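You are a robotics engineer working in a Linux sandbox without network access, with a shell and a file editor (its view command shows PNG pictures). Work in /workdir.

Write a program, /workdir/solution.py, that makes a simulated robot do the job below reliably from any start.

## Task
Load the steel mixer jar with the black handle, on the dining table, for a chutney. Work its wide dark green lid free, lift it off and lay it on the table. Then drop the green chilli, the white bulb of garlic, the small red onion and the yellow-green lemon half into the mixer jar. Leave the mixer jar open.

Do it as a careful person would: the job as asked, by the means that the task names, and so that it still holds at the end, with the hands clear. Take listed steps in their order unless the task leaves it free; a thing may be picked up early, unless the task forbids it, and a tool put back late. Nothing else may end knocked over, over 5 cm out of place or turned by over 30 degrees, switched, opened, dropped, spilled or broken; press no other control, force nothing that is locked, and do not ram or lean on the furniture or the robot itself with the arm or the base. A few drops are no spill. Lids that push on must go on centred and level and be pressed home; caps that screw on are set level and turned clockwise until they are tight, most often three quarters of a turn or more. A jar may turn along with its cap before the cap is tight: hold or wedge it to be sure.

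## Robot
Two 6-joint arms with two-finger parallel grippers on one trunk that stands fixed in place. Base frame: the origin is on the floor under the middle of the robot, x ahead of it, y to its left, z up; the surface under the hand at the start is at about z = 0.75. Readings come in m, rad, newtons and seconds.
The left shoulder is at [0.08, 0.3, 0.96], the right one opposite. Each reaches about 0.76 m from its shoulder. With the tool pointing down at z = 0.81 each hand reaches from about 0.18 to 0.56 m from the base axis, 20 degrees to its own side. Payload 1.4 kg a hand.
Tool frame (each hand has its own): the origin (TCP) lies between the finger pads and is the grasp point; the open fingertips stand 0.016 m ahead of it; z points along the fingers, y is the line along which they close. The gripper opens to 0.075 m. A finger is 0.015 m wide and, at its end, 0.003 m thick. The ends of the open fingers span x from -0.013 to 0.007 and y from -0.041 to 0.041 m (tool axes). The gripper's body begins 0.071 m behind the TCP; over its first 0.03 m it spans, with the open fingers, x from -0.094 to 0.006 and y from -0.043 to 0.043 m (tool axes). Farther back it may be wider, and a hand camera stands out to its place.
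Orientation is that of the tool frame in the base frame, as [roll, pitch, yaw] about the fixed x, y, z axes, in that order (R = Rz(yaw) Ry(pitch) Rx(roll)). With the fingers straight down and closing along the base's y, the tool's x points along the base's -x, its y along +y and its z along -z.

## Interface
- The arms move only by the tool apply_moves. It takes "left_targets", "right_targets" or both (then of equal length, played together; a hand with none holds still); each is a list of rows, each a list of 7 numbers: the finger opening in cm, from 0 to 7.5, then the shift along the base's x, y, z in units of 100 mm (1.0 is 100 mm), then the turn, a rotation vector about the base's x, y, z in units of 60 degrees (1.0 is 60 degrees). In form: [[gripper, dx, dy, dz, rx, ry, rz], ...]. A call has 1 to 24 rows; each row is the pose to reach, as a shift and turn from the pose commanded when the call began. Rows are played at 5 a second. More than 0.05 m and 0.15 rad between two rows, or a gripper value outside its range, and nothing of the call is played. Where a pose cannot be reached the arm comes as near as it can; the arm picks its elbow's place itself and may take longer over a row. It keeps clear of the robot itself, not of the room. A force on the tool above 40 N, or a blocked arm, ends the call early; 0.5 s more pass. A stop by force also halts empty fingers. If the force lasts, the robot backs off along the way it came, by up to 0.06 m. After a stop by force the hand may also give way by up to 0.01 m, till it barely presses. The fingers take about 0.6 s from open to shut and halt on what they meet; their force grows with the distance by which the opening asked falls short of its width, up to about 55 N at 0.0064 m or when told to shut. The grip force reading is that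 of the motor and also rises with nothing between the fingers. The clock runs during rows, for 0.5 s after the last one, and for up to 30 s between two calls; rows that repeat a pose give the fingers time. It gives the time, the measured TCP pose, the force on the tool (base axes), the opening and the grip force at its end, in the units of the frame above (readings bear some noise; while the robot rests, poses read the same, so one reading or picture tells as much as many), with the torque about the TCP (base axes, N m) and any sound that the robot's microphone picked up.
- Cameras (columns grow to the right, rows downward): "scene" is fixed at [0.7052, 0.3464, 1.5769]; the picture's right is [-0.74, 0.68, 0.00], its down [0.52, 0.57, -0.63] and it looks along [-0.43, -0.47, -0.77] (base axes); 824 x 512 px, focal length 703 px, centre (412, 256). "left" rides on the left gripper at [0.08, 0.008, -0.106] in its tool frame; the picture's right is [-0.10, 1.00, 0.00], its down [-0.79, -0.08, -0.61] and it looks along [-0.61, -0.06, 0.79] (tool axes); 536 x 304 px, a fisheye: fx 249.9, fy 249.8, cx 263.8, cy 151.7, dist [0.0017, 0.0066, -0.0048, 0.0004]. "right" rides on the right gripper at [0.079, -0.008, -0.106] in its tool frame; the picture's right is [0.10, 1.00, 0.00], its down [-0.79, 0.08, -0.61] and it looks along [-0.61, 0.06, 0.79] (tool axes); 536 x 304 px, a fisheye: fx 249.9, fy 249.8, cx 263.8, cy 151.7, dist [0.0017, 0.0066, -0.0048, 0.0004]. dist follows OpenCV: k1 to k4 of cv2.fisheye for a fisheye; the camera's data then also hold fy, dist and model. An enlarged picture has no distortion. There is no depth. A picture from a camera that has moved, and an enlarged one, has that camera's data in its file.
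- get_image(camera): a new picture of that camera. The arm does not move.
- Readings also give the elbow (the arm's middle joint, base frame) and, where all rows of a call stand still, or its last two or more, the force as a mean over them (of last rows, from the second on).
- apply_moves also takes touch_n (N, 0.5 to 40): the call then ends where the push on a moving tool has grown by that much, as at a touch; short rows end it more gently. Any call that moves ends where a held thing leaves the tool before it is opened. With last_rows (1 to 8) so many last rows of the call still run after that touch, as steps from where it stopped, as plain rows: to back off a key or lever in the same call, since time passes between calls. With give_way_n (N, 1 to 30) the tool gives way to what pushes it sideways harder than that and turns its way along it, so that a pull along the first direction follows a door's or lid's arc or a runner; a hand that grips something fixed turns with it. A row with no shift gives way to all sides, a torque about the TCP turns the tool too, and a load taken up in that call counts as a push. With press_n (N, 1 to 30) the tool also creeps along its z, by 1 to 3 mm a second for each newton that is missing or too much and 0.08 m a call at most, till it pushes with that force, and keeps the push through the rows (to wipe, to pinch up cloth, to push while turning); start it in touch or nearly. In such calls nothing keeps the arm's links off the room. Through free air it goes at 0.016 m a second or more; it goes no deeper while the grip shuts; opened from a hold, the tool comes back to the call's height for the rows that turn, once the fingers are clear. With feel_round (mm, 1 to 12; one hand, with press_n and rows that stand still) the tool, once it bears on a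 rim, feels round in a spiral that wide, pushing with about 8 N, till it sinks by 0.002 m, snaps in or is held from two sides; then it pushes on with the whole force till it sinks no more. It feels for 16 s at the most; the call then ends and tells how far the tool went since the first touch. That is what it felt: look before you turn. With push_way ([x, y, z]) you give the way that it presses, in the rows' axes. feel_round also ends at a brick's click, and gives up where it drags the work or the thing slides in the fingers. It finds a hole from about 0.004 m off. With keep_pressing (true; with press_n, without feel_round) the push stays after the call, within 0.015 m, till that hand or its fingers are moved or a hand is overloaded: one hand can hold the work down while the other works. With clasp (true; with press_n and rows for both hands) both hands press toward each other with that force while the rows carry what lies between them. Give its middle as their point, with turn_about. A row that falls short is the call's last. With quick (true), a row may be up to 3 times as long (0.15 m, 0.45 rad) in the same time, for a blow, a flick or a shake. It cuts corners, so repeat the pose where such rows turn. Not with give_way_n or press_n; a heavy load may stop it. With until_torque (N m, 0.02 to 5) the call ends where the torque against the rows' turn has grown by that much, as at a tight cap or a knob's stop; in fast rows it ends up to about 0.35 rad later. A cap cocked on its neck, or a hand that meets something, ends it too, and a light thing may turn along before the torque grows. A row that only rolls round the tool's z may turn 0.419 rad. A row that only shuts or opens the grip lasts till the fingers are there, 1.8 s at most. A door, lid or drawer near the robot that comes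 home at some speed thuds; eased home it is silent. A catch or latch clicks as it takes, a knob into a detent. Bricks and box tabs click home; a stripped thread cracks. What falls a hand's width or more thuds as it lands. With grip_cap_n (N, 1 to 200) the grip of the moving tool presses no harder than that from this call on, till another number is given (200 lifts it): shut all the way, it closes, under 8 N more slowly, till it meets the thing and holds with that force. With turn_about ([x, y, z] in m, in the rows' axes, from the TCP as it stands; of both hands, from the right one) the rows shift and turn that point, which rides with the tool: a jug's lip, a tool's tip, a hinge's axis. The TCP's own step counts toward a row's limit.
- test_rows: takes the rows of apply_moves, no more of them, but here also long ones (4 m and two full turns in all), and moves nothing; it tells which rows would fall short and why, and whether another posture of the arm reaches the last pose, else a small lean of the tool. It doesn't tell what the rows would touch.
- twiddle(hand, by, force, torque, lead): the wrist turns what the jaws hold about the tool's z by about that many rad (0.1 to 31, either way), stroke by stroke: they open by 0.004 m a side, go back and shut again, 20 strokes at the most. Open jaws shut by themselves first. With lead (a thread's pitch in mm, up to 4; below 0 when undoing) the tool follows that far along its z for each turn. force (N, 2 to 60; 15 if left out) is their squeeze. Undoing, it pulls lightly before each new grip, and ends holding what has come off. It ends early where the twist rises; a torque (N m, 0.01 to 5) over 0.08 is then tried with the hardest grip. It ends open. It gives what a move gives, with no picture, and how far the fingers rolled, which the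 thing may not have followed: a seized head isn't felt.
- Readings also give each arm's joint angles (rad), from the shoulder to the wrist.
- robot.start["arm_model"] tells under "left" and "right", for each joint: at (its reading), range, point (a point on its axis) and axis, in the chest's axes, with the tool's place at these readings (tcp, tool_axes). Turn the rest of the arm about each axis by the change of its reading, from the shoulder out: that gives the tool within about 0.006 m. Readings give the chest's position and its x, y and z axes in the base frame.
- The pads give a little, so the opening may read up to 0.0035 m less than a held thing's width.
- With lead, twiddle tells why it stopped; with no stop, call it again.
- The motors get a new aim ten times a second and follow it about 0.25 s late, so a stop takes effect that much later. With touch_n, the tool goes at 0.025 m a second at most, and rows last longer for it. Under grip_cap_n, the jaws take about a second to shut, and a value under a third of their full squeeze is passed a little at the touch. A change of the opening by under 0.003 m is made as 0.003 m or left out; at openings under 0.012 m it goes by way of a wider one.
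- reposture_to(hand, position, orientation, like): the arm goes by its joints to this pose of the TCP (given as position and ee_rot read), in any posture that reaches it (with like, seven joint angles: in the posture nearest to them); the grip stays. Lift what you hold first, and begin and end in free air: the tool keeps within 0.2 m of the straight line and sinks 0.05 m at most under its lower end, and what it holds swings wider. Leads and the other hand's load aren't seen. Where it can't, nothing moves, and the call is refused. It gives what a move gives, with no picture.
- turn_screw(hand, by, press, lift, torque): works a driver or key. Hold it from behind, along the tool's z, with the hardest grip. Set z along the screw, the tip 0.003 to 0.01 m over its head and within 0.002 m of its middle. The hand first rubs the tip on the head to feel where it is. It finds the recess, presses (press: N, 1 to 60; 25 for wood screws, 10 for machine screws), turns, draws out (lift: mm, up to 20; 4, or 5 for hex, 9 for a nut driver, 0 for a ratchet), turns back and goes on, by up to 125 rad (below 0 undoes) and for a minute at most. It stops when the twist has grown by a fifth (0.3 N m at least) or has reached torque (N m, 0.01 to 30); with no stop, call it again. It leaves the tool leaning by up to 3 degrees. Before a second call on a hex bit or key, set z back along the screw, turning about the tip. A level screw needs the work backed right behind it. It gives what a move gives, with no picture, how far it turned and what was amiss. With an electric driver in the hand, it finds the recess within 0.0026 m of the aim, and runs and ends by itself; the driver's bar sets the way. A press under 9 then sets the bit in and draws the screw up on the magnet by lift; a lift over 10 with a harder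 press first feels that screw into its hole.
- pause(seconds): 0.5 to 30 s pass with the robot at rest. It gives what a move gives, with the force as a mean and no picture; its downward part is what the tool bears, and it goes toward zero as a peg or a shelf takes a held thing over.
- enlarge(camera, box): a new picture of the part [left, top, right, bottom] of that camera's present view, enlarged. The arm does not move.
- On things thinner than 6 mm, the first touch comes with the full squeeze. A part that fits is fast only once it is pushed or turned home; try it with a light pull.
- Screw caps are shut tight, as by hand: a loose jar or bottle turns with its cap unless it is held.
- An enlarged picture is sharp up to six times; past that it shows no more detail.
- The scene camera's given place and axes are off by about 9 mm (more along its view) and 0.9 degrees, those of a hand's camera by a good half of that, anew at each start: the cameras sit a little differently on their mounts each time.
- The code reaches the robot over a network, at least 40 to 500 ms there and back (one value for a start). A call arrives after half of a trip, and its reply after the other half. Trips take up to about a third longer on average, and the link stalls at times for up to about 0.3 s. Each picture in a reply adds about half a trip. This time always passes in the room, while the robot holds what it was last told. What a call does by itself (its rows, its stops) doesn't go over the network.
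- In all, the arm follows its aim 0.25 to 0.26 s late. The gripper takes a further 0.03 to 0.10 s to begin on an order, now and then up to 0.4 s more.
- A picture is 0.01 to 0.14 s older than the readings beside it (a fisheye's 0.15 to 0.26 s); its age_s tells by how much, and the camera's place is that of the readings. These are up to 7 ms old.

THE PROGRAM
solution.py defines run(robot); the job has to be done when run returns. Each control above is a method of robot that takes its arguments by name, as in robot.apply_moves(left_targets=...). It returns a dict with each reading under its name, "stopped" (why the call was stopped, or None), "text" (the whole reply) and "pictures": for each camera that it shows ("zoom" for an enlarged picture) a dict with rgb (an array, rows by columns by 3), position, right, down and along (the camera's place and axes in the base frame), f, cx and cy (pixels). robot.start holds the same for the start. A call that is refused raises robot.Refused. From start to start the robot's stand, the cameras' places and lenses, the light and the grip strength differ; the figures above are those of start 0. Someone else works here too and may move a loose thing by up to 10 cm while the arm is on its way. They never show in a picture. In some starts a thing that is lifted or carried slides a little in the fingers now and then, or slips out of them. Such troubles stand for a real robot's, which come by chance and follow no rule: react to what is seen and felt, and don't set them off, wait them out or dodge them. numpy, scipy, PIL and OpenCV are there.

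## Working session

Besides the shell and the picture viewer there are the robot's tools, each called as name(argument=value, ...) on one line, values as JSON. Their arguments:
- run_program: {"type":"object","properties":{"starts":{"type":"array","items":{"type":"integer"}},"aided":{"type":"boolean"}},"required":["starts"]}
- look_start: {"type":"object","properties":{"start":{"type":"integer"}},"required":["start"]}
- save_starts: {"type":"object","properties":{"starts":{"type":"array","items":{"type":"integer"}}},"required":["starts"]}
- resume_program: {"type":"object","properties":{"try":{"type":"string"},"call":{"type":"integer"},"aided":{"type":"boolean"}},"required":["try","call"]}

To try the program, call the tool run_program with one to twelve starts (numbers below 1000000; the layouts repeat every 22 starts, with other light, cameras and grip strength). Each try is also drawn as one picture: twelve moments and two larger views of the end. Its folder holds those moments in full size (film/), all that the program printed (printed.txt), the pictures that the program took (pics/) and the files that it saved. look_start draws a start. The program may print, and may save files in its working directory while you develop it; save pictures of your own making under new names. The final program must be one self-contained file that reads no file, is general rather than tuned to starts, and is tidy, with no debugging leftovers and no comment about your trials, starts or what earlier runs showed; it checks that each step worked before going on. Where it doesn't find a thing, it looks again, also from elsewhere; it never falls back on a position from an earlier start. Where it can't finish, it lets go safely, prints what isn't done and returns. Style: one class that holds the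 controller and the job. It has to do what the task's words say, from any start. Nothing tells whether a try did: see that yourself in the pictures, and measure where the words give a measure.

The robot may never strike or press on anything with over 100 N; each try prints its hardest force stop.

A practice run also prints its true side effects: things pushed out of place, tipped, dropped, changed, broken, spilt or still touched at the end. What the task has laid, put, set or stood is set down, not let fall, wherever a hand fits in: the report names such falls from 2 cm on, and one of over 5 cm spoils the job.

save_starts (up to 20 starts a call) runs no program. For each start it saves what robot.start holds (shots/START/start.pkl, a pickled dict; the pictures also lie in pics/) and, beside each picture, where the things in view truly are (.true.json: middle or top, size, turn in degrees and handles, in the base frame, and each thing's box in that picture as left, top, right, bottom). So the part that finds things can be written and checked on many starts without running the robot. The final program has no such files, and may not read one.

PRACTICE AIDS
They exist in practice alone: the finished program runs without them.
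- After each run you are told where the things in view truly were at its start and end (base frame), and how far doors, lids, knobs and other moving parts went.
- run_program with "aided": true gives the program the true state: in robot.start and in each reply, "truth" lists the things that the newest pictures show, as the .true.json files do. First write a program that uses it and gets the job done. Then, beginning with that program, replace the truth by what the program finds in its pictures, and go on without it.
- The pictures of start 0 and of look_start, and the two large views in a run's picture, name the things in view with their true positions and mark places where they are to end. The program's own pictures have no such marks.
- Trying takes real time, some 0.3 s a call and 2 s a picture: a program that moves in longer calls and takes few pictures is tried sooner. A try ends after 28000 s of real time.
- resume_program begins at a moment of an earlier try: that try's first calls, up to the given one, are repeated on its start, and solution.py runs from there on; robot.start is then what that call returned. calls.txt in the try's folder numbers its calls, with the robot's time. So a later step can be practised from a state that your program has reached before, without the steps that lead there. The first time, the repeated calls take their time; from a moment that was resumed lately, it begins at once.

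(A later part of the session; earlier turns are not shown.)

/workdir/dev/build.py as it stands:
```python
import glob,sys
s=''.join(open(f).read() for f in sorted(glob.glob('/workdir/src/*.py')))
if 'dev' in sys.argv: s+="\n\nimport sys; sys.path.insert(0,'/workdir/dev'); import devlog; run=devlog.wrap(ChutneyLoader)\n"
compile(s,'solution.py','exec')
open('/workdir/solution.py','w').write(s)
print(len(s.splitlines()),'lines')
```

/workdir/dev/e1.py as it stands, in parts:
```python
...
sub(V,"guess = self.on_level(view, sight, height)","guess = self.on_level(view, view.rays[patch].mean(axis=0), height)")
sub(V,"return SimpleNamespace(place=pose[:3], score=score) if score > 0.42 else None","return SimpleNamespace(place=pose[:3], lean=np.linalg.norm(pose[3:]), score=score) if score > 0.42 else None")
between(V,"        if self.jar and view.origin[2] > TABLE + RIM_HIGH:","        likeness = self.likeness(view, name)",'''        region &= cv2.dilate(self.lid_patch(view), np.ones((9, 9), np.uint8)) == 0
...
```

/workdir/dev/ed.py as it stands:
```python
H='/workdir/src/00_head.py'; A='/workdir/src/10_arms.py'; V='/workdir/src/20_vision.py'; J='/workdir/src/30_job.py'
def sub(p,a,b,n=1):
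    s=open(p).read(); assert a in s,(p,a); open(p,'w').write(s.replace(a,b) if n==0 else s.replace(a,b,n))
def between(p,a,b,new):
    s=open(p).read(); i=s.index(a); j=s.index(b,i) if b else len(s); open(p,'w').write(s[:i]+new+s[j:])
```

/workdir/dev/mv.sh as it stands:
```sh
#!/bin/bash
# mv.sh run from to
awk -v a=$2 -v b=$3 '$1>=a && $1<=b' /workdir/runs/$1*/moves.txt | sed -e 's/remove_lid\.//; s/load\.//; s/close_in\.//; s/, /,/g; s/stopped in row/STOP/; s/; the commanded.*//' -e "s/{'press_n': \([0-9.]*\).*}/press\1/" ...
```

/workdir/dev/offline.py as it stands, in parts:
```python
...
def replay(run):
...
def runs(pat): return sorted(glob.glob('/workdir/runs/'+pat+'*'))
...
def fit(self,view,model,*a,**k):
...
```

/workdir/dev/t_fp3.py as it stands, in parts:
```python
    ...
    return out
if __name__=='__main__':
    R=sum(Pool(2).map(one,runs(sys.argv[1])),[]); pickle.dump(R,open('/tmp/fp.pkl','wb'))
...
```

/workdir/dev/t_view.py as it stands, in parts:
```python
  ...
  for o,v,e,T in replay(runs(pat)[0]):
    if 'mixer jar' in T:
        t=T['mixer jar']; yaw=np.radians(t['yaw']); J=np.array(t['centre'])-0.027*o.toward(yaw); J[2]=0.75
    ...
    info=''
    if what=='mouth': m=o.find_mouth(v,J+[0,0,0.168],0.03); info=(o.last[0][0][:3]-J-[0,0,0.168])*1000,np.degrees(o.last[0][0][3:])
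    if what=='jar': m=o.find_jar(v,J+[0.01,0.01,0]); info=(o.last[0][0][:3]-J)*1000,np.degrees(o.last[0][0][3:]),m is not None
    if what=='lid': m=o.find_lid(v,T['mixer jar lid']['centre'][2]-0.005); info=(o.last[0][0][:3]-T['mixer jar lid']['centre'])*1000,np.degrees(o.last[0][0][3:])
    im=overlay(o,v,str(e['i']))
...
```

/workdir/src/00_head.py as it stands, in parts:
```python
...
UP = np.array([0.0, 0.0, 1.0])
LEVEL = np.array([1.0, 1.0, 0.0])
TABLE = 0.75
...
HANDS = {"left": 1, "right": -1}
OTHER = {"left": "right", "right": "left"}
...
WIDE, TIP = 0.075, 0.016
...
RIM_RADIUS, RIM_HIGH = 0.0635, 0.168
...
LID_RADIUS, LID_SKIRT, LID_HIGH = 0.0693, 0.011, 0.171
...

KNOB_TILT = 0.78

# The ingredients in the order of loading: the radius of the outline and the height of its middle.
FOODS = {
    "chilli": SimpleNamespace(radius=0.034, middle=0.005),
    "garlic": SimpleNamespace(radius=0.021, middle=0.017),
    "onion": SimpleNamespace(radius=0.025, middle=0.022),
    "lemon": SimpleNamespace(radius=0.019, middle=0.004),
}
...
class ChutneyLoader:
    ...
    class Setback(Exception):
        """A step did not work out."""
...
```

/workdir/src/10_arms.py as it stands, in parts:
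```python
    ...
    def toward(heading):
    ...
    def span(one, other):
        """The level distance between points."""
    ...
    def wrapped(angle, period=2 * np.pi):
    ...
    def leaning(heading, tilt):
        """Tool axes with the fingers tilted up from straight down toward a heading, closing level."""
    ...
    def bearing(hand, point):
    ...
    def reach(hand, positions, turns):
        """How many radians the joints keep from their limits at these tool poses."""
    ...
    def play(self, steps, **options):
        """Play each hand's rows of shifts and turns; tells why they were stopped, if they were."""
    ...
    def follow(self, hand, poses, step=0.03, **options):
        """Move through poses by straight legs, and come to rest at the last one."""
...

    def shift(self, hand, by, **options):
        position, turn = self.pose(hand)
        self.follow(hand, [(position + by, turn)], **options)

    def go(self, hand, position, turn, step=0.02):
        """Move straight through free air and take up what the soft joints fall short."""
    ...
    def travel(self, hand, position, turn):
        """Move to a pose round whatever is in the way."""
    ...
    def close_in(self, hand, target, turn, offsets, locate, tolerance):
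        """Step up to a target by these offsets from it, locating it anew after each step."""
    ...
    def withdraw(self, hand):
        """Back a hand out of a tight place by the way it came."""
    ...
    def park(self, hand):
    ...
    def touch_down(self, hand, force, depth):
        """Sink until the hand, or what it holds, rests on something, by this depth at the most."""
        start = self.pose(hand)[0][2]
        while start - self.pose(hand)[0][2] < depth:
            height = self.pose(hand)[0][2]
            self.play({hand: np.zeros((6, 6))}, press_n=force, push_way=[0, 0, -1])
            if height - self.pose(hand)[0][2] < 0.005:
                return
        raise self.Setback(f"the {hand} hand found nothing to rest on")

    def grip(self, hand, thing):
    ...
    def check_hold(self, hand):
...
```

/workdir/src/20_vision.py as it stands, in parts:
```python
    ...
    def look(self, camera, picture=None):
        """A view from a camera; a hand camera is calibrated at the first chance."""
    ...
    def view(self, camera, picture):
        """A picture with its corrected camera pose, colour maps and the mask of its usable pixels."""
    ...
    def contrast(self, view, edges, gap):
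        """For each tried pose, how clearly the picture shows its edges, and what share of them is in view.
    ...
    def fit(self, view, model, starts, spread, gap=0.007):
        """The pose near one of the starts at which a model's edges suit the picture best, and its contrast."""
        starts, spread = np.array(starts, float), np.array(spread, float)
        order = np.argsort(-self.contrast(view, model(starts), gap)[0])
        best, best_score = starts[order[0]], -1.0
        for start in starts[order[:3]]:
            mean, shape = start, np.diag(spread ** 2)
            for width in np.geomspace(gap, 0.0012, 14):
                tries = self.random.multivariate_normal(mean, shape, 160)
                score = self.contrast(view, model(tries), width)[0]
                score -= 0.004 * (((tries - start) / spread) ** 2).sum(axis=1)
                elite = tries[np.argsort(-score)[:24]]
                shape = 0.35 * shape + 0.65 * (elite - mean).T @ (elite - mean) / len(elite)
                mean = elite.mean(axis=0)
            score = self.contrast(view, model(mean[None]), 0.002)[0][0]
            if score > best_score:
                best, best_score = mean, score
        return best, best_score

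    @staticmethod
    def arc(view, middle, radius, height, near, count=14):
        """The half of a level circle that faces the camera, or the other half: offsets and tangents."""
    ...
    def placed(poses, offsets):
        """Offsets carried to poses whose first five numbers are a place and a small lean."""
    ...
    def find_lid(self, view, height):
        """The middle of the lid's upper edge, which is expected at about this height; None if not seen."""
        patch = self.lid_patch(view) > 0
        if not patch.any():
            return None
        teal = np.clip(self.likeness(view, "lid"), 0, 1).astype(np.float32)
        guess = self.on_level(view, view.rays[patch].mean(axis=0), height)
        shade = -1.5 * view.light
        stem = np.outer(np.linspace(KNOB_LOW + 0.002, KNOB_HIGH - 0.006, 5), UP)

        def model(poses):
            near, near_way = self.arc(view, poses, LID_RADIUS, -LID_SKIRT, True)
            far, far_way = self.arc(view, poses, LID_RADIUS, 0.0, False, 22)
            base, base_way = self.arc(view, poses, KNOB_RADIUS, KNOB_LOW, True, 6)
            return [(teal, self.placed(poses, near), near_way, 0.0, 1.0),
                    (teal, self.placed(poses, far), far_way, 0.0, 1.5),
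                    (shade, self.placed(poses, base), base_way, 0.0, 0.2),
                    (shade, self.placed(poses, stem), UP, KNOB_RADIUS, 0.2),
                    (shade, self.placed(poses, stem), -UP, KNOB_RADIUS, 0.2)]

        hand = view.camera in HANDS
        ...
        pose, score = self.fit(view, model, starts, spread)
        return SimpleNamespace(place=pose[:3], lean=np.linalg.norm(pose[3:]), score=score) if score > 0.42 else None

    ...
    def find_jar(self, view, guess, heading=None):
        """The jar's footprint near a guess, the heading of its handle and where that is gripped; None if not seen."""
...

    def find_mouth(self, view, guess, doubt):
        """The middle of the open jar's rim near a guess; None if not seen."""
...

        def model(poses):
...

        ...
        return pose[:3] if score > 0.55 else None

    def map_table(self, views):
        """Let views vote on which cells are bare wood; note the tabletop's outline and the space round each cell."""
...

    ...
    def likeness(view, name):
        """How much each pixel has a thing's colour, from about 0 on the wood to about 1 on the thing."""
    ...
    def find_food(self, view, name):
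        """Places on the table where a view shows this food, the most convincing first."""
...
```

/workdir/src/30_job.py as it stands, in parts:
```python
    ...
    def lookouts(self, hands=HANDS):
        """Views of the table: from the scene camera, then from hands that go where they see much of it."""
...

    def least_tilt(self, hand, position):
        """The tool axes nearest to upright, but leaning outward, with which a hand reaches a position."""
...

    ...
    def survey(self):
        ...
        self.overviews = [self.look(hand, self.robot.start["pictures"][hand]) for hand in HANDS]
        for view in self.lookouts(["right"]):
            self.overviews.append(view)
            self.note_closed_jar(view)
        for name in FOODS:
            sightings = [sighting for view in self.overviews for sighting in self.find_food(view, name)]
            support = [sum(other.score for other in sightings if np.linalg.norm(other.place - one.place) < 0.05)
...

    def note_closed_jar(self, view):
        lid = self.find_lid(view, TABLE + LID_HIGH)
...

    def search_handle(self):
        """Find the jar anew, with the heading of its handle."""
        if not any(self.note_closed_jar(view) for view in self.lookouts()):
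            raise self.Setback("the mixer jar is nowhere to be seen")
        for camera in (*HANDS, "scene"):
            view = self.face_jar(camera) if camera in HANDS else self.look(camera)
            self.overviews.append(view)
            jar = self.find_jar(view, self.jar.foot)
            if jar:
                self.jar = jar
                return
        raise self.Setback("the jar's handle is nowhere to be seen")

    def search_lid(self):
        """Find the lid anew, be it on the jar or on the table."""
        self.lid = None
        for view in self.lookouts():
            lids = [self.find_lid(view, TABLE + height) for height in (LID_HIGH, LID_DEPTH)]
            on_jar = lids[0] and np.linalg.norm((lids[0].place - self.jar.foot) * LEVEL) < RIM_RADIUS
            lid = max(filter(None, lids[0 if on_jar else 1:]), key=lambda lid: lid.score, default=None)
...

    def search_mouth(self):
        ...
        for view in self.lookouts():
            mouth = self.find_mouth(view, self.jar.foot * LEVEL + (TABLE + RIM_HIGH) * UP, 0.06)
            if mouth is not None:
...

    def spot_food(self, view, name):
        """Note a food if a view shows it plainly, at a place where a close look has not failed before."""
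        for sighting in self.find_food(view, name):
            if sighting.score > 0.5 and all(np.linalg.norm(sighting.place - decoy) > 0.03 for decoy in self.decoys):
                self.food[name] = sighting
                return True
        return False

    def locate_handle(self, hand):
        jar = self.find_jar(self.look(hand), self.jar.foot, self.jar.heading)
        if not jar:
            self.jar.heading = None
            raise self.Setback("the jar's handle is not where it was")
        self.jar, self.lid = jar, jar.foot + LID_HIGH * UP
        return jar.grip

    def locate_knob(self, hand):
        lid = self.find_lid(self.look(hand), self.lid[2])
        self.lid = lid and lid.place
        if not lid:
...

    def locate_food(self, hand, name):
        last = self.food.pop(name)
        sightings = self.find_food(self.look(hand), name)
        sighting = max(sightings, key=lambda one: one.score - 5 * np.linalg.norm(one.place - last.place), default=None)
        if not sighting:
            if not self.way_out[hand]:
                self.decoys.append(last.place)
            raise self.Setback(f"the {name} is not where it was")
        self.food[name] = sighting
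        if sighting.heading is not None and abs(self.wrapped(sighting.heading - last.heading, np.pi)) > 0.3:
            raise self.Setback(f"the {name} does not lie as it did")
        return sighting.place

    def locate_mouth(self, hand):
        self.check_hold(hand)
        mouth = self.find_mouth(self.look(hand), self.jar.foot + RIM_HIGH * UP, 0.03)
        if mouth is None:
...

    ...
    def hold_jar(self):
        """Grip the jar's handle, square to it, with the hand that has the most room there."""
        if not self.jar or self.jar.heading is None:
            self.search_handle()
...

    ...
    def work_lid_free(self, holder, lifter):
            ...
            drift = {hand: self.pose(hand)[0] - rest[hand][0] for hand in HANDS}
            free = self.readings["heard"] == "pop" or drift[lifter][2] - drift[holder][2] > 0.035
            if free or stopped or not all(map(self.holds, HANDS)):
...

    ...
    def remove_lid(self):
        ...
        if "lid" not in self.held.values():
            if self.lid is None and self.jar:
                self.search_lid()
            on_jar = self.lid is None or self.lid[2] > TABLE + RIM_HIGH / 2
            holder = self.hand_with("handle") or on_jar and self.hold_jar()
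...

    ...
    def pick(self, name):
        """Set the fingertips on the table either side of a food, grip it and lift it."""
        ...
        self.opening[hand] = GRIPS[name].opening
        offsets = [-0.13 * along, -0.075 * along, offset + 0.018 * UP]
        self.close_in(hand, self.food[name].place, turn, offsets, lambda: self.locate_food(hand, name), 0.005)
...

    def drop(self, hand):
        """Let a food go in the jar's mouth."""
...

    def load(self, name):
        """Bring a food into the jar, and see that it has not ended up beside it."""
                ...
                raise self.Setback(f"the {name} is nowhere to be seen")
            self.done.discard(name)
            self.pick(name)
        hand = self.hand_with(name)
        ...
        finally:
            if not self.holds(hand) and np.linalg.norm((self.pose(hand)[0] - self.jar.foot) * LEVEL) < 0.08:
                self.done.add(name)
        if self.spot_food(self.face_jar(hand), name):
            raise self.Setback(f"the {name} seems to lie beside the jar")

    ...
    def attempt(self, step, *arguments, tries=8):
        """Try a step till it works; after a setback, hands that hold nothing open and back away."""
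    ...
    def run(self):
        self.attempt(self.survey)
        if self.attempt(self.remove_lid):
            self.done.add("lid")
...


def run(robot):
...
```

```bash
cd /workdir/dev && python t_view.py 008_start0 mouth 30,31,48,49,50 008_start3 mouth 39 | cut -c1-200
```

```text
008_start0 30 left oad.drop.close_in.locate_mouth (array([ -6.2, -12.6,  27.6]), array([-3.6, -5.4]))
008_start0 31 left oad.drop.close_in.locate_mouth (array([ -6. , -13. ,  18.6]), array([-3.4, -6.3]))
008_start0 48 left oad.drop.close_in.locate_mouth (array([ -5. , -10.3,  23.7]), array([-3.2, -4.2]))
008_start0 49 left oad.drop.close_in.locate_mouth (array([ -4.8, -13. ,  17. ]), array([-3.2, -4.7]))
008_start0 50 left oad.drop.close_in.locate_mouth (array([ -7.5, -19.3,  30.9]), array([-4.4, -5. ]))
008_start3 39 left oad.drop.close_in.locate_mouth (array([-0.5, -2.1,  3.9]), array([ 0.4, -4.4]))
```

View /workdir/dev/m1.png

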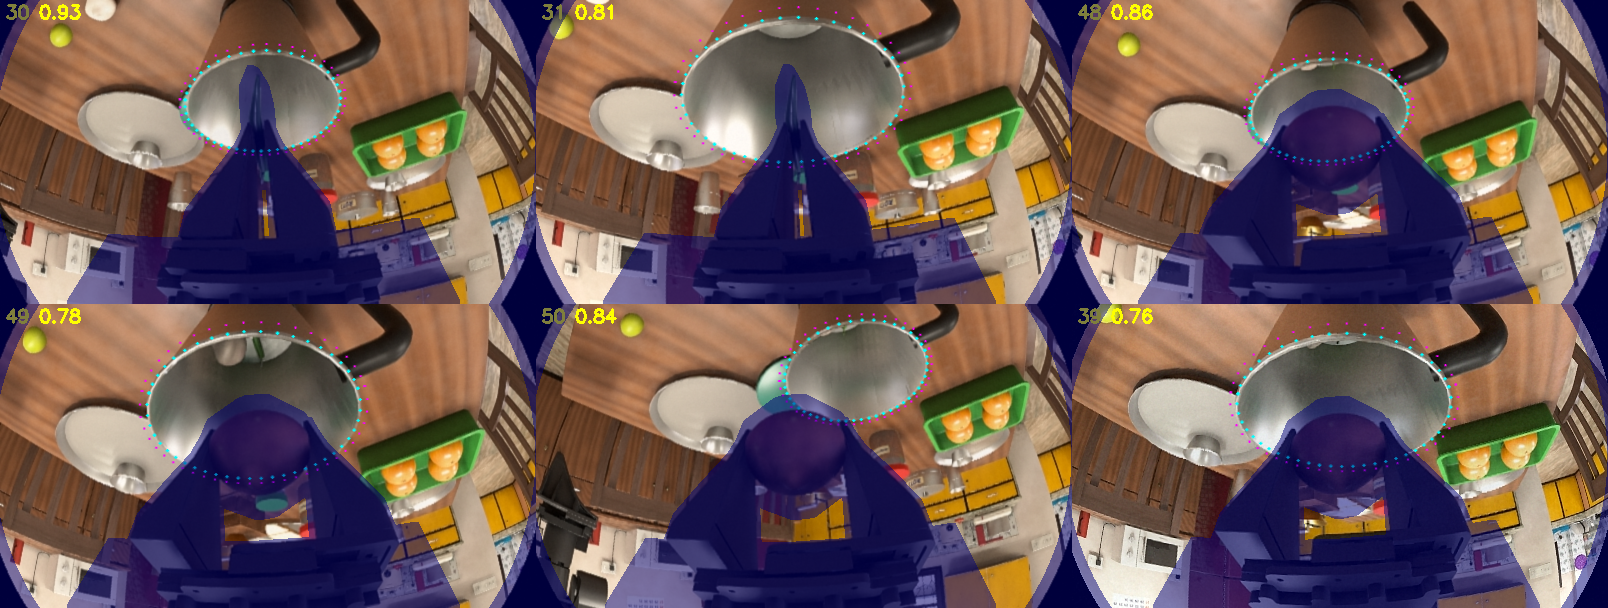

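```bash
cd /workdir/dev && cat > e6.py <<'E'
from ed import *
between(V,"        order = np.argsort(-self.contrast(view, model(starts), gap)[0])","            mean, shape = start,",'''        starts = starts[np.argsort(-self.contrast(view, model(starts), gap)[0])]
        best, best_score = starts[0], -1.0
        for _ in range(6):
            start = starts[0]
''')
sub(V,'''                best, best_score = mean, score
''','''                best, best_score = mean, score
            starts = starts[np.argsort(np.linalg.norm((starts - start) / spread, axis=1) < 2, kind="stable")]
''')
between(V,"    def find_mouth(self, view, guess, doubt):","    def map_table",'''    def find_mouth(self, view, guess):
        """The middle of the open jar's rim, sought ever farther round a guess; None if not seen."""
        steel = (np.clip(self.likeness(view, "steel"), 0, 1) + 0.4 * view.light).astype(np.float32)

        def model(poses):
            arcs = [self.arc(view, poses, RIM_RADIUS, 0.0, near, 24) for near in (True, False)]
            return [(steel, self.placed(poses, offsets), tangents, 0.0, 1.0) for offsets, tangents in arcs]

        for doubt, needed in ((0.006, 0.7), (0.015, 0.65), (0.05, 0.55)):
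            starts = [*guess, 0, 0] + self.random.normal(0, 1, (4000, 5)) * [doubt, doubt, 0.008, 0, 0]
            pose, score = self.fit(view, model, starts, [0.006, 0.006, 0.005, 0.04, 0.04])
            if score > needed:
                return pose[:3]
        return None

''')
sub(J,"(TABLE + RIM_HIGH) * UP, 0.06)","(TABLE + RIM_HIGH) * UP)")
sub(J,"self.jar.foot + RIM_HIGH * UP, 0.03)","self.jar.foot + RIM_HIGH * UP)")
E
python e6.py; sed -i 's/J+\[0,0,0.168\],0.03)/J+[0,0,0.168])/' t_view.py; cat > t_m3.py <<'E'
from offline import *
from multiprocessing import Pool
def one(run):
    out=[];known={}; rng=np.random.default_rng(1)
    for o,v,e,T in replay(run):
        known.update(T)
        t=known['mixer jar']; yaw=np.radians(t['yaw']); J=np.array(t['centre'])-0.027*o.toward(yaw); J[2]=0.918
        if e['i']>56: break
        if e['tag'].endswith('remove_lid.locate_knob') or e['tag']=='locate_knob':
            l=o.find_lid(v,0.77); print(run[-6:],'lid lean',l and np.degrees(l.lean).round(1),l and round(l.score,2),l and (l.place*1000).round(),known['mixer jar lid']['tilt'])
        if 'locate_mouth' in e['tag'] and e['cam']!='scene' and 'search' not in e['tag']:
            r=[]
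            for off in(0.0,0.08):
                m=o.find_mouth(v,J+off*o.toward(rng.uniform(0,6.3))); r+=[-1 if m is None else o.span(m,J)*1000,o.last[0][1]*100]
            out.append((run[-1],e['i'],*r))
    return out
if __name__=='__main__':
    R=sum(Pool(2).map(one,runs(sys.argv[1])),[]); A=np.array([r[2:] for r in R]); print(len(R),np.percentile(A,[0,10,50,90,100],axis=0))
    for r in R:
        if not(0<=r[2]<25 and 0<=r[4]<25): print(r[:2],np.round(r[2:]))
E
time python t_m3.py 008
```

```text
start2 lid lean 10.6 0.61 [ 651. -130.  758.] 8
start3 lid lean 12.6 0.7 [621. -93. 764.] 16
start6 lid lean 10.4 0.59 [616. -80. 762.] 8
start0 lid lean 16.9 0.72 [630. -92. 757.] 15
start4 lid lean 5.8 0.66 [ 589. -133.  758.] 8
start5 lid lean 5.5 0.74 [ 632. -111.  759.] 8
66 [[ -1.   53.2  -1.   52.4]
 [  4.1  72.3   3.9  68. ]
 [  8.9  79.3   9.7  78.6]
 [ 14.   85.5  17.7  85.2]
 [ 21.4  93.5 118.1  93.5]]
('0', 55) [ 11.  78. 118.  69.]
('3', 46) [ 2. 71. 80. 68.]
('3', 50) [ 2. 71. 77. 67.]
('3', 55) [-1. 53. -1. 52.]
('5', 23) [ 15.  74. 111.  79.]
real	0m32.223s
user	1m2.054s
sys	0m0.484s
```

```bash
cd /workdir/dev && python - <<'E'
import pickle,glob
for d in sorted(glob.glob('/workdir/runs/00[78]*')):
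    L=pickle.load(open(d+'/log.pkl','rb')); seen=[]
    for e in L:
        for t in e['truth'] or []:
            if t['name']=='mixer jar lid':
                k=(t['tilt'],t['foot_top_z'],t['size'],t['yaw'])
                if k not in seen: seen.append(k)
    print(d[-6:],seen[0],seen[-1])
E
bash mv.sh 008_start4 44 56; python t_view.py 008_start4 raw 13,14,15 008_start2 raw 15,16,17 | cut -c1-100
```

```text
start1 (0, [0.918, 0.941], [0.141, 0.137, 0.023], 90.0) (8, [0.746, 0.796], [0.141, 0.137, 0.023], 81.0)
start0 (0, [0.918, 0.941], [0.141, 0.137, 0.023], 90.0) (15, [0.747, 0.812], [0.141, 0.137, 0.023], 79.0)
start2 (0, [0.918, 0.941], [0.141, 0.137, 0.023], 90.0) (8, [0.746, 0.796], [0.141, 0.137, 0.023], 71.0)
start3 (0, [0.918, 0.941], [0.141, 0.137, 0.023], 90.0) (16, [0.747, 0.812], [0.141, 0.137, 0.023], 76.0)
start4 (0, [0.918, 0.941], [0.141, 0.137, 0.023], 90.0) (8, [0.746, 0.796], [0.141, 0.137, 0.023], 72.0)
start5 (0, [0.918, 0.941], [0.141, 0.137, 0.023], 90.0) (8, [0.746, 0.796], [0.141, 0.137, 0.023], 67.0)
start6 (0, [0.918, 0.941], [0.141, 0.137, 0.023], 90.0) (8, [0.746, 0.796], [0.141, 0.137, 0.023], 70.0)
44 t57 set_down.touch_down r n6 g0.0 d[0.0,0.0,0.0] press2.0 -> [587.0,-135.5,783.7] F[-2.4,0.6,2.8] w31.0  
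45 t59 set_down.touch_down r n6 g0.0 d[0.0,0.0,0.0] press2.0 -> [588.3,-135.3,783.1] F[-3.7,-1.1,5.9] w31.0  
46 t60 set_down.release r n2 g5.9 d[0.0,0.0,0.0]  -> [587.0,-135.8,779.5] F[-1.4,-0.7,3.2] w58.9  
47 t62 set_down.withdraw r n6 g5.9 d[-60.8,-20.7,60.5]  -> [521.8,-157.0,822.3] F[2.8,1.1,-1.5] w58.9  
48 PIC 15 right locate_knob
49 t63 let_go_of_jar.release l n2 g5.0 d[0.0,0.0,0.0]  -> [475.5,116.4,842.5] F[4.4,1.2,-0.5] w50.3  
50 t65 let_go_of_jar.withdraw l n7 g5.0 d[1.7,111.6,43.7]  -> [474.6,229.9,886.0] F[-2.2,-0.8,-2.1] w50.3  
51 PIC 16 left let_go_of_jar
52 t69 pick.park.travel r n12 g5.9 d[-221.7,-173.0,127.7]  -> [299.3,-328.7,949.3] F[1.1,0.8,-1.7] w58.9  
53 t71 pick.travel l n8 g5.0 d[-165.3,-70.2,-4.0]  -> [312.8,157.5,886.2] F[3.7,-1.9,-0.9] w50.3  
54 PIC 17 left pick.locate_food
55 t73 pick.go l n5 g5.0 d[5.2,-23.4,-56.2]  -> [316.9,134.0,832.7] F[-0.8,0.8,1.2] w50.3  
56 PIC 18 left pick.locate_food
008_start4 13 right take_knob.close_in.locate_knob 
008_start4 14 right take_knob.close_in.locate_knob 
008_start4 15 right remove_lid.locate_knob 
008_start2 15 right remove_lid.locate_knob 
008_start2 16 left let_go_of_jar 
008_start2 17 left load.pick.close_in.locate_food 
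```

View /workdir/dev/m1.png

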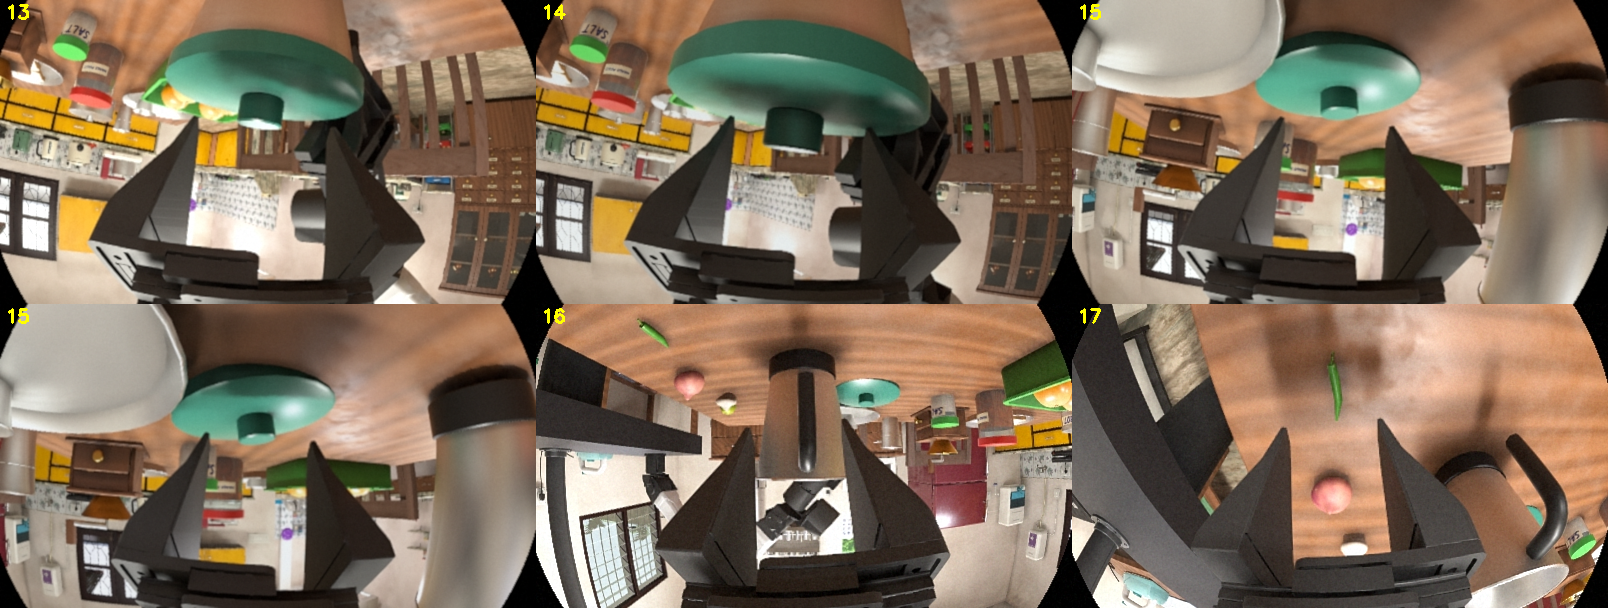

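```bash
cd /workdir/dev && cat > e7.py <<'E'
from ed import *
sub(V,"SimpleNamespace(place=pose[:3], lean=np.linalg.norm(pose[3:]), score=score)","SimpleNamespace(place=pose[:3], score=score)")
between(J,"    def least_tilt(self, hand, position):","    def note_closed_jar",'''    def least_tilt(self, hand, position, least=0.35):
        """The tool axes nearest to upright, but leaning outward, with which a hand reaches a position."""
        turns = self.leaning(self.bearing(hand, position), np.linspace(least, 1.05, 15))
        return turns[np.argmax(self.reach(hand, position, turns).clip(max=0.15))]

    def face_jar(self, hand, tilt):
        """A view of the whole jar and the table around it."""
        position = self.jar.foot * LEVEL + 0.97 * UP - 0.14 * self.toward(self.bearing(hand, self.jar.foot))
        self.park(OTHER[hand])
        self.travel(hand, position, self.least_tilt(hand, position, tilt))
        return self.look(hand)

    def survey(self):
        """Note the closed jar, the bare parts of the table and the food."""
        views = [self.look(hand, self.robot.start["pictures"][hand]) for hand in HANDS]
        for view in self.lookouts(HANDS if self.jar else ["right"]):
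            views.append(view)
            self.note_closed_jar(view)
        views += self.search_handle()
        self.map_table(views)
        for name in FOODS:
            sightings = [sighting for view in views for sighting in self.find_food(view, name)]
            support = [sum(other.score for other in sightings if self.span(other.place, one.place) < 0.05)
                       - one.distance for one in sightings]
            if sightings:
                self.food[name] = sightings[np.argmax(support)]

''')
sub(J,'self.lookouts(HANDS if self.jar else ["right"])','self.lookouts(["right"])')
between(J,"    def search_handle(self):","    def search_lid(self):",'''    def search_handle(self):
        """Find the closed jar with the heading of its handle, and give the views that it took."""
        if not self.jar and not any(self.note_closed_jar(view) for view in self.lookouts()):
            raise self.Setback("the mixer jar is nowhere to be seen")
        views = []
        for camera in (*HANDS, "scene"):
            views.append(self.face_jar(camera, self.random.uniform(0.5, 0.7)) if camera in HANDS else self.look(camera))
            self.note_closed_jar(views[-1])
            jar = self.find_jar(views[-1], self.jar.foot)
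            if jar:
                self.jar = jar
                return views
        self.jar = None
        raise self.Setback("the jar's handle is nowhere to be seen")

''')
sub(J,"on_jar = lids[0] and np.linalg.norm((lids[0].place - self.jar.foot) * LEVEL) < RIM_RADIUS","on_jar = lids[0] and self.span(lids[0].place, self.jar.foot) < RIM_RADIUS")
between(J,"    def spot_food(self, view, name):","    def locate_handle",'''    def spot_food(self, view, name):
        """Note a food if a view shows it plainly, at a place where a close look has not failed before."""
        for sighting in self.find_food(view, name):
            if sighting.score > 0.5 and all(self.span(sighting.place, decoy) > 0.03 for decoy in self.decoys):
                self.food[name] = sighting
                return True
        return False

''')
between(J,"    def locate_handle(self, hand):","    def locate_knob",'''    def locate_handle(self, hand):
        view = self.look(hand)
        jar = self.find_jar(view, self.jar.foot, self.jar.heading)
        if not jar:
            self.jar.heading = None
            self.note_closed_jar(view)
            raise self.Setback("the jar's handle is not where it was")
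        self.jar, self.lid = jar, jar.foot + LID_HIGH * UP
        return jar.grip

''')
between(J,"    def locate_food(self, hand, name):","    def locate_mouth",'''    def locate_food(self, hand, name):
        last = self.food.pop(name)
        sighting = max(self.find_food(self.look(hand), name), default=None,
                       key=lambda one: one.score - 5 * self.span(one.place, last.place))
        if not sighting or sighting.score < 2 * self.span(sighting.place, last.place):
            if not self.way_out[hand]:
                self.decoys.append(last.place)
            raise self.Setback(f"the {name} is not where it was")
        self.food[name] = sighting
        if sighting.heading is not None and abs(self.wrapped(sighting.heading - last.heading, np.pi)) > 0.3:
            raise self.Setback(f"the {name} does not lie as it did")
        return sighting.place

''')
sub(J,'''            free = self.readings["heard"] == "pop" or drift[lifter][2] - drift[holder][2] > 0.035''','''            free = "pop" in str(self.readings["heard"]) or drift[lifter][2] - drift[holder][2] > 0.065''')
between(J,"        offsets = [-0.13 * along, -0.075 * along, offset + 0.018 * UP]","    def drop(self, hand):",'''        creep = CREEP * self.toward(self.bearing(hand, self.food[name].place))
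        offsets = [-0.13 * along, -0.075 * along - creep, offset + 0.018 * UP - creep]
        self.close_in(hand, self.food[name].place, turn, offsets, lambda: self.locate_food(hand, name), 0.006)
        for last in (False, False, True):
            aim = self.pose(hand)[0]
            self.touch_down(hand, 3.5, 0.05)
            position, axes = self.pose(hand)
            level = (position + axes @ [0.005, 0, TIP])[2]
            if level > TABLE + 0.018:
                raise self.Setback(f"the fingers did not get down to the table beside the {name}")
            self.table[hand] = level
            miss = (self.locate_food(hand, name) + offset - position) * LEVEL
            print(name, "miss", (miss @ axes * 1000).round(), "moved", ((position - aim) @ axes * 1000).round(), "table", round(self.table[hand], 4))
            if last or np.linalg.norm(miss @ axes / [0.008, 0.01, 0.008]) < 1:
                break
            self.follow(hand, [(aim + 0.025 * UP, turn)])
            self.go(hand, aim + miss, turn)
        self.grip(hand, name)
        self.done.discard(name)
        self.decoys.clear()
        del self.food[name]
        self.way_out[hand] = (self.pose(hand)[0] - 0.08 * along, turn)
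        self.withdraw(hand)
        self.check_hold(hand)

''')
sub(H,"KNOB_TILT = 0.78\n","KNOB_TILT = 0.78\n# How far the soft joints let a hand drift outward as it presses down.\nCREEP = 0.004\n")
sub(J,'''            self.done.discard(name)
            self.pick(name)''','''            self.pick(name)''')
sub(J,"np.linalg.norm((self.pose(hand)[0] - self.jar.foot) * LEVEL) < 0.08","self.span(self.pose(hand)[0], self.jar.foot) < 0.08")
sub(J,"self.face_jar(hand), name","self.face_jar(hand, 0.35), name")
sub(J,"tries=8","tries=10")
sub(J,"        self.attempt(self.survey)\n        if self.attempt(self.remove_lid):","        if self.attempt(self.survey) and self.attempt(self.remove_lid):")
sub(A,"self.play({hand: np.zeros((6, 6))}, press_n=force","self.play({hand: np.zeros((8, 6))}, press_n=force")
sub(A,'''    def shift(self, hand, by, **options):
        position, turn = self.pose(hand)
        self.follow(hand, [(position + by, turn)], **options)

''','')
E
python e7.py; grep -n "shift(\|overviews\|clutter" ../src/*; cd .. && python dev/build.py dev
```

```text
1029 lines
```

```bash
cd /workdir/dev && cat > e8.py <<'E'
from ed import *
sub(J,"if not self.jar and not any(self.note_closed_jar(view) for view in self.lookouts()):","if not any(self.note_closed_jar(view) for view in self.lookouts()):")
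sub(J,'''        self.jar = None
        raise self.Setback("the jar's handle''','''        raise self.Setback("the jar's handle''')
sub(J,'''        for view in self.lookouts(["right"]):
            views.append(view)
            self.note_closed_jar(view)
        views += self.search_handle()
''','''        for view in self.lookouts(["right"]):
            views.append(view)
            self.note_closed_jar(view)
        views += self.search_handle()
''')
sub(J,'''        view = self.look(hand)
        jar = self.find_jar(view, self.jar.foot, self.jar.heading)
        if not jar:
            self.jar.heading = None
            self.note_closed_jar(view)
''','''        jar = self.find_jar(self.look(hand), self.jar.foot, self.jar.heading)
        if not jar:
            self.jar.heading = None
''')
sub(J,"if not self.jar or self.jar.heading is None:","if self.jar.heading is None:")
sub(J,"if self.lid is None and self.jar:","if self.lid is None:")
sub(J,"on_jar = self.lid is None or self.lid[2] > TABLE + RIM_HIGH / 2","on_jar = self.lid[2] > TABLE + RIM_HIGH / 2")
E
python e8.py; cd .. && python dev/build.py dev
```

```text
1026 lines
```

run_program(starts=[0,3,7,8,9,10], aided=true)

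```text
start 0: the program ran to its end; ended at 223 s after 162 calls; force stops 0; side effects: none; picture: runs/009_start0/film.png
truly, at the start (base frame, m): mixer jar middle [0.52, 0.097, 0.834], turned 90.0 degrees; green chilli middle [0.36, 0.191, 0.755], turned -90.0 degrees; garlic middle [0.36, -0.07, 0.769], turned -90.0 degrees; onion middle [0.34, 0.06, 0.773], turned -90.0 degrees; lemon half middle [0.33, -0.17, 0.76], turned -90.0 degrees; steel plate middle [0.58, -0.29, 0.762], turned 102.0 degrees; mixer jar lid middle [0.52, 0.07, 0.93], turned 90.0 degrees; steel bowl middle [0.63, -0.34, 0.773], turned 157.0 degrees; steel tumbler middle [0.8, -0.4, 0.8], turned -90.0 degrees
truly, at the end (base frame, m): mixer jar middle [0.521, 0.099, 0.834], turned 86.0 degrees; garlic middle [0.496, 0.066, 0.801], turned -22.0 degrees; onion middle [0.538, 0.077, 0.815], turned -167.0 degrees; lemon half middle [0.508, 0.1, 0.804], turned 104.0 degrees; steel plate middle [0.58, -0.29, 0.762], turned 102.0 degrees; steel bowl middle [0.63, -0.34, 0.773], turned 157.0 degrees
truly, parts that move: spice mill drawer slides from 0 (shut) to 70 (open) mm: 0 at the start, 0 to 0 on the way, 0 at the end
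pull 11 pop None [ 14.  32. -42.] [-1.  7. 85.] [ 11.  16. -15.] [-1.  4. 60.]
chilli miss [ 3.  2. -0.] moved [ 1. -5. 12.] table 0.7562
Setback: the target is not where it was.
garlic miss [-1.  5. -0.] moved [ 0.  0. 21.] table 0.75
onion miss [-2. -1.  0.] moved [-1.  0. 15.] table 0.7502
Setback: the target is not where it was.
lemon miss [-6.  2.  0.] moved [-0.  0. 20.] table 0.7494
Done: the lid lies on the table and all four ingredients are in the open jar.

start 3: the program ran to its end; ended at 81 s after 70 calls; force stops 0; side effects: mixer jar/cap is still touched; mixer jar is still touched; picture: runs/009_start3/film.png
truly, at the start (base frame, m): mixer jar middle [0.52, 0.097, 0.834], turned 90.0 degrees; green chilli middle [0.36, 0.191, 0.755], turned -90.0 degrees; garlic middle [0.36, -0.07, 0.769], turned -90.0 degrees; onion middle [0.34, 0.06, 0.773], turned -90.0 degrees; lemon half middle [0.33, -0.17, 0.76], turned -90.0 degrees; steel plate middle [0.58, -0.29, 0.762], turned 102.0 degrees; steel bowl middle [0.63, -0.34, 0.773], turned 157.0 degrees; mixer jar lid middle [0.52, 0.07, 0.93], turned 90.0 degrees; steel tumbler middle [0.8, -0.4, 0.8], turned -90.0 degrees
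truly, at the end (base frame, m): mixer jar middle [0.53, 0.104, 0.837], turned 94.0 degrees; green chilli middle [0.36, 0.191, 0.755], turned -90.0 degrees; garlic middle [0.36, -0.07, 0.769], turned -90.0 degrees; onion middle [0.34, 0.06, 0.773], turned -90.0 degrees; lemon half middle [0.33, -0.17, 0.76], turned -90.0 degrees; mixer jar lid middle [0.606, -0.08, 0.984], turned 77.0 degrees; jar lid middle [0.84, -0.11, 0.811], turned -99.0 degrees; steel plate middle [0.58, -0.29, 0.762], turned 102.0 degrees; plastic jar middle [0.84, -0.11, 0.783], turned -99.0 degrees; steel bowl middle [0.63, -0.34, 0.773], turned 157.0 degrees; jar lid middle [0.95, -0.05, 0.861], turned -78.0 degrees; orange middle [0.91, 0.155, 0.789], turned 180.0 degrees; plastic jar middle [0.95, -0.05, 0.808], turned -78.0 degrees; spice mill drawer middle [0.898, -0.27, 0.774], slid to 0.0 (shut 0.0, open 0.07); spice mill crank middle [0.92, -0.334, 0.909], turned to 0.0 degrees (shut 0.0, open 360.0); box spice mill middle [0.92, -0.27, 0.816], turned -90.0 degrees
truly, parts that move: spice mill drawer slides from 0 (shut) to 70 (open) mm: 0 at the start, 0 to 0 on the way, 0 at the end; spice mill crank turns from 0 (shut) to 360 (open) degrees: 0 at the start, 0 to 0 on the way, 0 at the end
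Setback: the target is not where it was.
pull 11 pop None [ 13.  35. -27.] [ 10.   8. 120.] [ 10.  22. -13.] [-3. -4. 49.]
Setback: the right hand was stopped: stopped in row 17 (right hand): the arm was blocked; the commanded pose is now the measured one.
Setback: the right hand did not get where it was sent.
Setback: the right hand did not get where it was sent.
Setback: the right hand did not get where it was sent.
Setback: the right hand did not get where it was sent.
Setback: the right hand did not get where it was sent.
Setback: the right hand did not get where it was sent.
Setback: the right hand did not get where it was sent.
Setback: the right hand did not get where it was sent.
Setback: the right hand did not get where it was sent.
Setback: the right hand did not get where it was sent.
Setback: the right hand did not get where it was sent.
Setback: the right hand did not get where it was sent.
Setback: the right hand did not get where it was sent.
Setback: the right hand did not get where it was sent.
Setback: the right hand did not get where it was sent.
Setback: the right hand did not get where it was sent.
Setback: the right hand did not get where it was sent.
Setback: the right hand did not get where it was sent.
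Not done: the lid has not been laid on the table.
Not done: not in the jar: chilli, garlic, onion, lemon.

start 7: the program ran to its end; ended at 239 s after 176 calls; force stops 0; side effects: none; picture: runs/009_start7/film.png
truly, at the start (base frame, m): mixer jar middle [0.47, 0.047, 0.834], turned 90.0 degrees; green chilli middle [0.31, 0.141, 0.755], turned -90.0 degrees; garlic middle [0.31, -0.12, 0.769], turned -90.0 degrees; onion middle [0.29, 0.01, 0.773], turned -90.0 degrees; lemon half middle [0.28, -0.22, 0.76], turned -90.0 degrees; steel plate middle [0.53, -0.34, 0.762], turned 102.0 degrees; steel bowl middle [0.58, -0.39, 0.773], turned 157.0 degrees; mixer jar lid middle [0.47, 0.02, 0.93], turned 90.0 degrees; steel tumbler middle [0.75, -0.45, 0.8], turned -90.0 degrees; jar lid middle [0.79, -0.16, 0.811], turned -99.0 degrees; plastic jar middle [0.79, -0.16, 0.783], turned -99.0 degrees
truly, at the end (base frame, m): mixer jar middle [0.467, 0.048, 0.834], turned 88.0 degrees; garlic middle [0.464, -0.004, 0.802], turned -9.0 degrees; onion middle [0.472, 0.039, 0.816], turned 55.0 degrees; lemon half middle [0.467, -0.01, 0.833], turned 83.0 degrees; steel plate middle [0.53, -0.34, 0.762], turned 102.0 degrees; steel bowl middle [0.58, -0.39, 0.773], turned 157.0 degrees; mixer jar lid middle [0.612, -0.108, 0.771], turned 71.0 degrees
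truly, parts that move: spice mill drawer slides from 0 (shut) to 70 (open) mm: 0 at the start, 0 to 0 on the way, 0 at the end
pull 8 pop None [ 15.  30. -40.] [ 3. 10. 76.] [  7.  17. -21.] [ 3.  6. 55.]
chilli miss [ 5. -1. -1.] moved [ 2. -0. 15.] table 0.7536
garlic miss [3. 3. 0.] moved [-0.  0. 20.] table 0.7494
onion miss [4. 1. 0.] moved [-1.  0. 12.] table 0.7547
lemon miss [-2.  4. -0.] moved [ 0.  0. 22.] table 0.7501
Setback: the garlic is not where it was.
Setback: the garlic is not where it was.
Done: the lid lies on the table and all four ingredients are in the open jar.

start 8: the program ran to its end; ended at 259 s after 175 calls; force stops 0; side effects: none; picture: runs/009_start8/film.png
truly, at the start (base frame, m): mixer jar middle [0.52, 0.047, 0.834], turned 90.0 degrees; green chilli middle [0.36, 0.141, 0.755], turned -90.0 degrees; garlic middle [0.36, -0.12, 0.769], turned -90.0 degrees; onion middle [0.34, 0.01, 0.773], turned -90.0 degrees; lemon half middle [0.33, -0.22, 0.76], turned -90.0 degrees; steel plate middle [0.58, -0.34, 0.762], turned 102.0 degrees; steel bowl middle [0.63, -0.39, 0.773], turned 157.0 degrees; mixer jar lid middle [0.52, 0.02, 0.93], turned 90.0 degrees; steel tumbler middle [0.8, -0.45, 0.8], turned -90.0 degrees
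truly, at the end (base frame, m): mixer jar middle [0.519, 0.048, 0.834], turned 86.0 degrees; garlic middle [0.5, 0.003, 0.802], turned -35.0 degrees; onion middle [0.53, 0.035, 0.813], turned -113.0 degrees; lemon half middle [0.516, 0.016, 0.838], turned -70.0 degrees; steel plate middle [0.58, -0.34, 0.762], turned 102.0 degrees; steel bowl middle [0.63, -0.39, 0.773], turned 157.0 degrees
truly, parts that move: spice mill drawer slides from 0 (shut) to 70 (open) mm: 0 at the start, 0 to 0 on the way, 0 at the end; spice mill crank turns from 0 (shut) to 360 (open) degrees: 0 at the start, 0 to 0 on the way, 0 at the end
pull 8 pop None [ 12.  25. -37.] [ 6. 10. 83.] [  8.  15. -15.] [ 7.  7. 57.]
chilli miss [ 4. -1. -0.] moved [ 0. -1. 14.] table 0.7519
garlic miss [-0.  3.  0.] moved [ 0.  1. 17.] table 0.7498
onion miss [ 3.  1. -0.] moved [-7.  0. 13.] table 0.7522
lemon miss [-2.  3. -0.] moved [-1.  1. 20.] table 0.7491
Setback: the garlic is not where it was.
Setback: the garlic is not where it was.
Done: the lid lies on the table and all four ingredients are in the open jar.

start 9: the program ran to its end; ended at 225 s after 147 calls; force stops 0; side effects: none; picture: runs/009_start9/film.png
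truly, at the start (base frame, m): mixer jar middle [0.52, 0.097, 0.834], turned 90.0 degrees; green chilli middle [0.36, 0.191, 0.755], turned -90.0 degrees; garlic middle [0.36, -0.07, 0.769], turned -90.0 degrees; onion middle [0.34, 0.06, 0.773], turned -90.0 degrees; lemon half middle [0.33, -0.17, 0.76], turned -90.0 degrees; steel plate middle [0.58, -0.29, 0.762], turned 102.0 degrees; steel bowl middle [0.63, -0.34, 0.773], turned 157.0 degrees; mixer jar lid middle [0.52, 0.07, 0.93], turned 90.0 degrees; steel tumbler middle [0.8, -0.4, 0.8], turned -90.0 degrees
truly, at the end (base frame, m): mixer jar middle [0.512, 0.088, 0.834], turned 88.0 degrees; garlic middle [0.488, 0.053, 0.802], turned -59.0 degrees; steel plate middle [0.58, -0.29, 0.762], turned 102.0 degrees; steel bowl middle [0.63, -0.34, 0.773], turned 157.0 degrees
truly, parts that move: spice mill drawer slides from 0 (shut) to 70 (open) mm: 0 at the start, 0 to 0 on the way, 0 at the end
pull 6 pop None [ 11.  18. -23.] [ 0.  6. 70.] [  1.   7. -14.] [ 2.  4. 55.]
chilli miss [ 3. -2.  0.] moved [ 1. -0. 20.] table 0.7487
garlic miss [3. 1. 0.] moved [ 0.  0. 17.] table 0.7524
onion miss [ 5. -0. -1.] moved [ 2.  0. 13.] table 0.7536
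lemon miss [-2. -0.  0.] moved [-2.  0. 22.] table 0.7492
Done: the lid lies on the table and all four ingredients are in the open jar.

start 10: the program ran to its end; ended at 206 s after 145 calls; force stops 0; side effects: none; picture: runs/009_start10/film.png
truly, at the start (base frame, m): mixer jar middle [0.47, 0.047, 0.834], turned 90.0 degrees; green chilli middle [0.31, 0.141, 0.755], turned -90.0 degrees; garlic middle [0.31, -0.12, 0.769], turned -90.0 degrees; onion middle [0.29, 0.01, 0.773], turned -90.0 degrees; lemon half middle [0.28, -0.22, 0.76], turned -90.0 degrees; steel plate middle [0.53, -0.34, 0.762], turned 102.0 degrees; steel bowl middle [0.58, -0.39, 0.773], turned 157.0 degrees; mixer jar lid middle [0.47, 0.02, 0.93], turned 90.0 degrees; steel tumbler middle [0.75, -0.45, 0.8], turned -90.0 degrees; jar lid middle [0.79, -0.16, 0.811], turned -99.0 degrees; plastic jar middle [0.79, -0.16, 0.783], turned -99.0 degrees
truly, at the end (base frame, m): mixer jar middle [0.468, 0.05, 0.834], turned 87.0 degrees; onion middle [0.475, 0.039, 0.808], turned -104.0 degrees; lemon half middle [0.491, 0.002, 0.816], turned -179.0 degrees; steel plate middle [0.53, -0.34, 0.762], turned 102.0 degrees; steel bowl middle [0.58, -0.39, 0.773], turned 157.0 degrees; mixer jar lid middle [0.616, -0.08, 0.771], turned 73.0 degrees
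truly, parts that move: spice mill drawer slides from 0 (shut) to 70 (open) mm: 0 at the start, 0 to 0 on the way, 0 at the end
pull 5 pop None [ 10.  15. -27.] [ 4.  7. 60.] [ 4.  4. -7.] [ 8.  6. 38.]
chilli miss [ 1.  2. -0.] moved [ 4. -1. 14.] table 0.7515
garlic miss [-0.  4. -0.] moved [ 0.  1. 16.] table 0.7507
onion miss [ 2. -0. -0.] moved [-1.  0. 13.] table 0.7536
lemon miss [-5. -1.  0.] moved [-0. -0. 22.] table 0.7501
Done: the lid lies on the table and all four ingredients are in the open jar.
```

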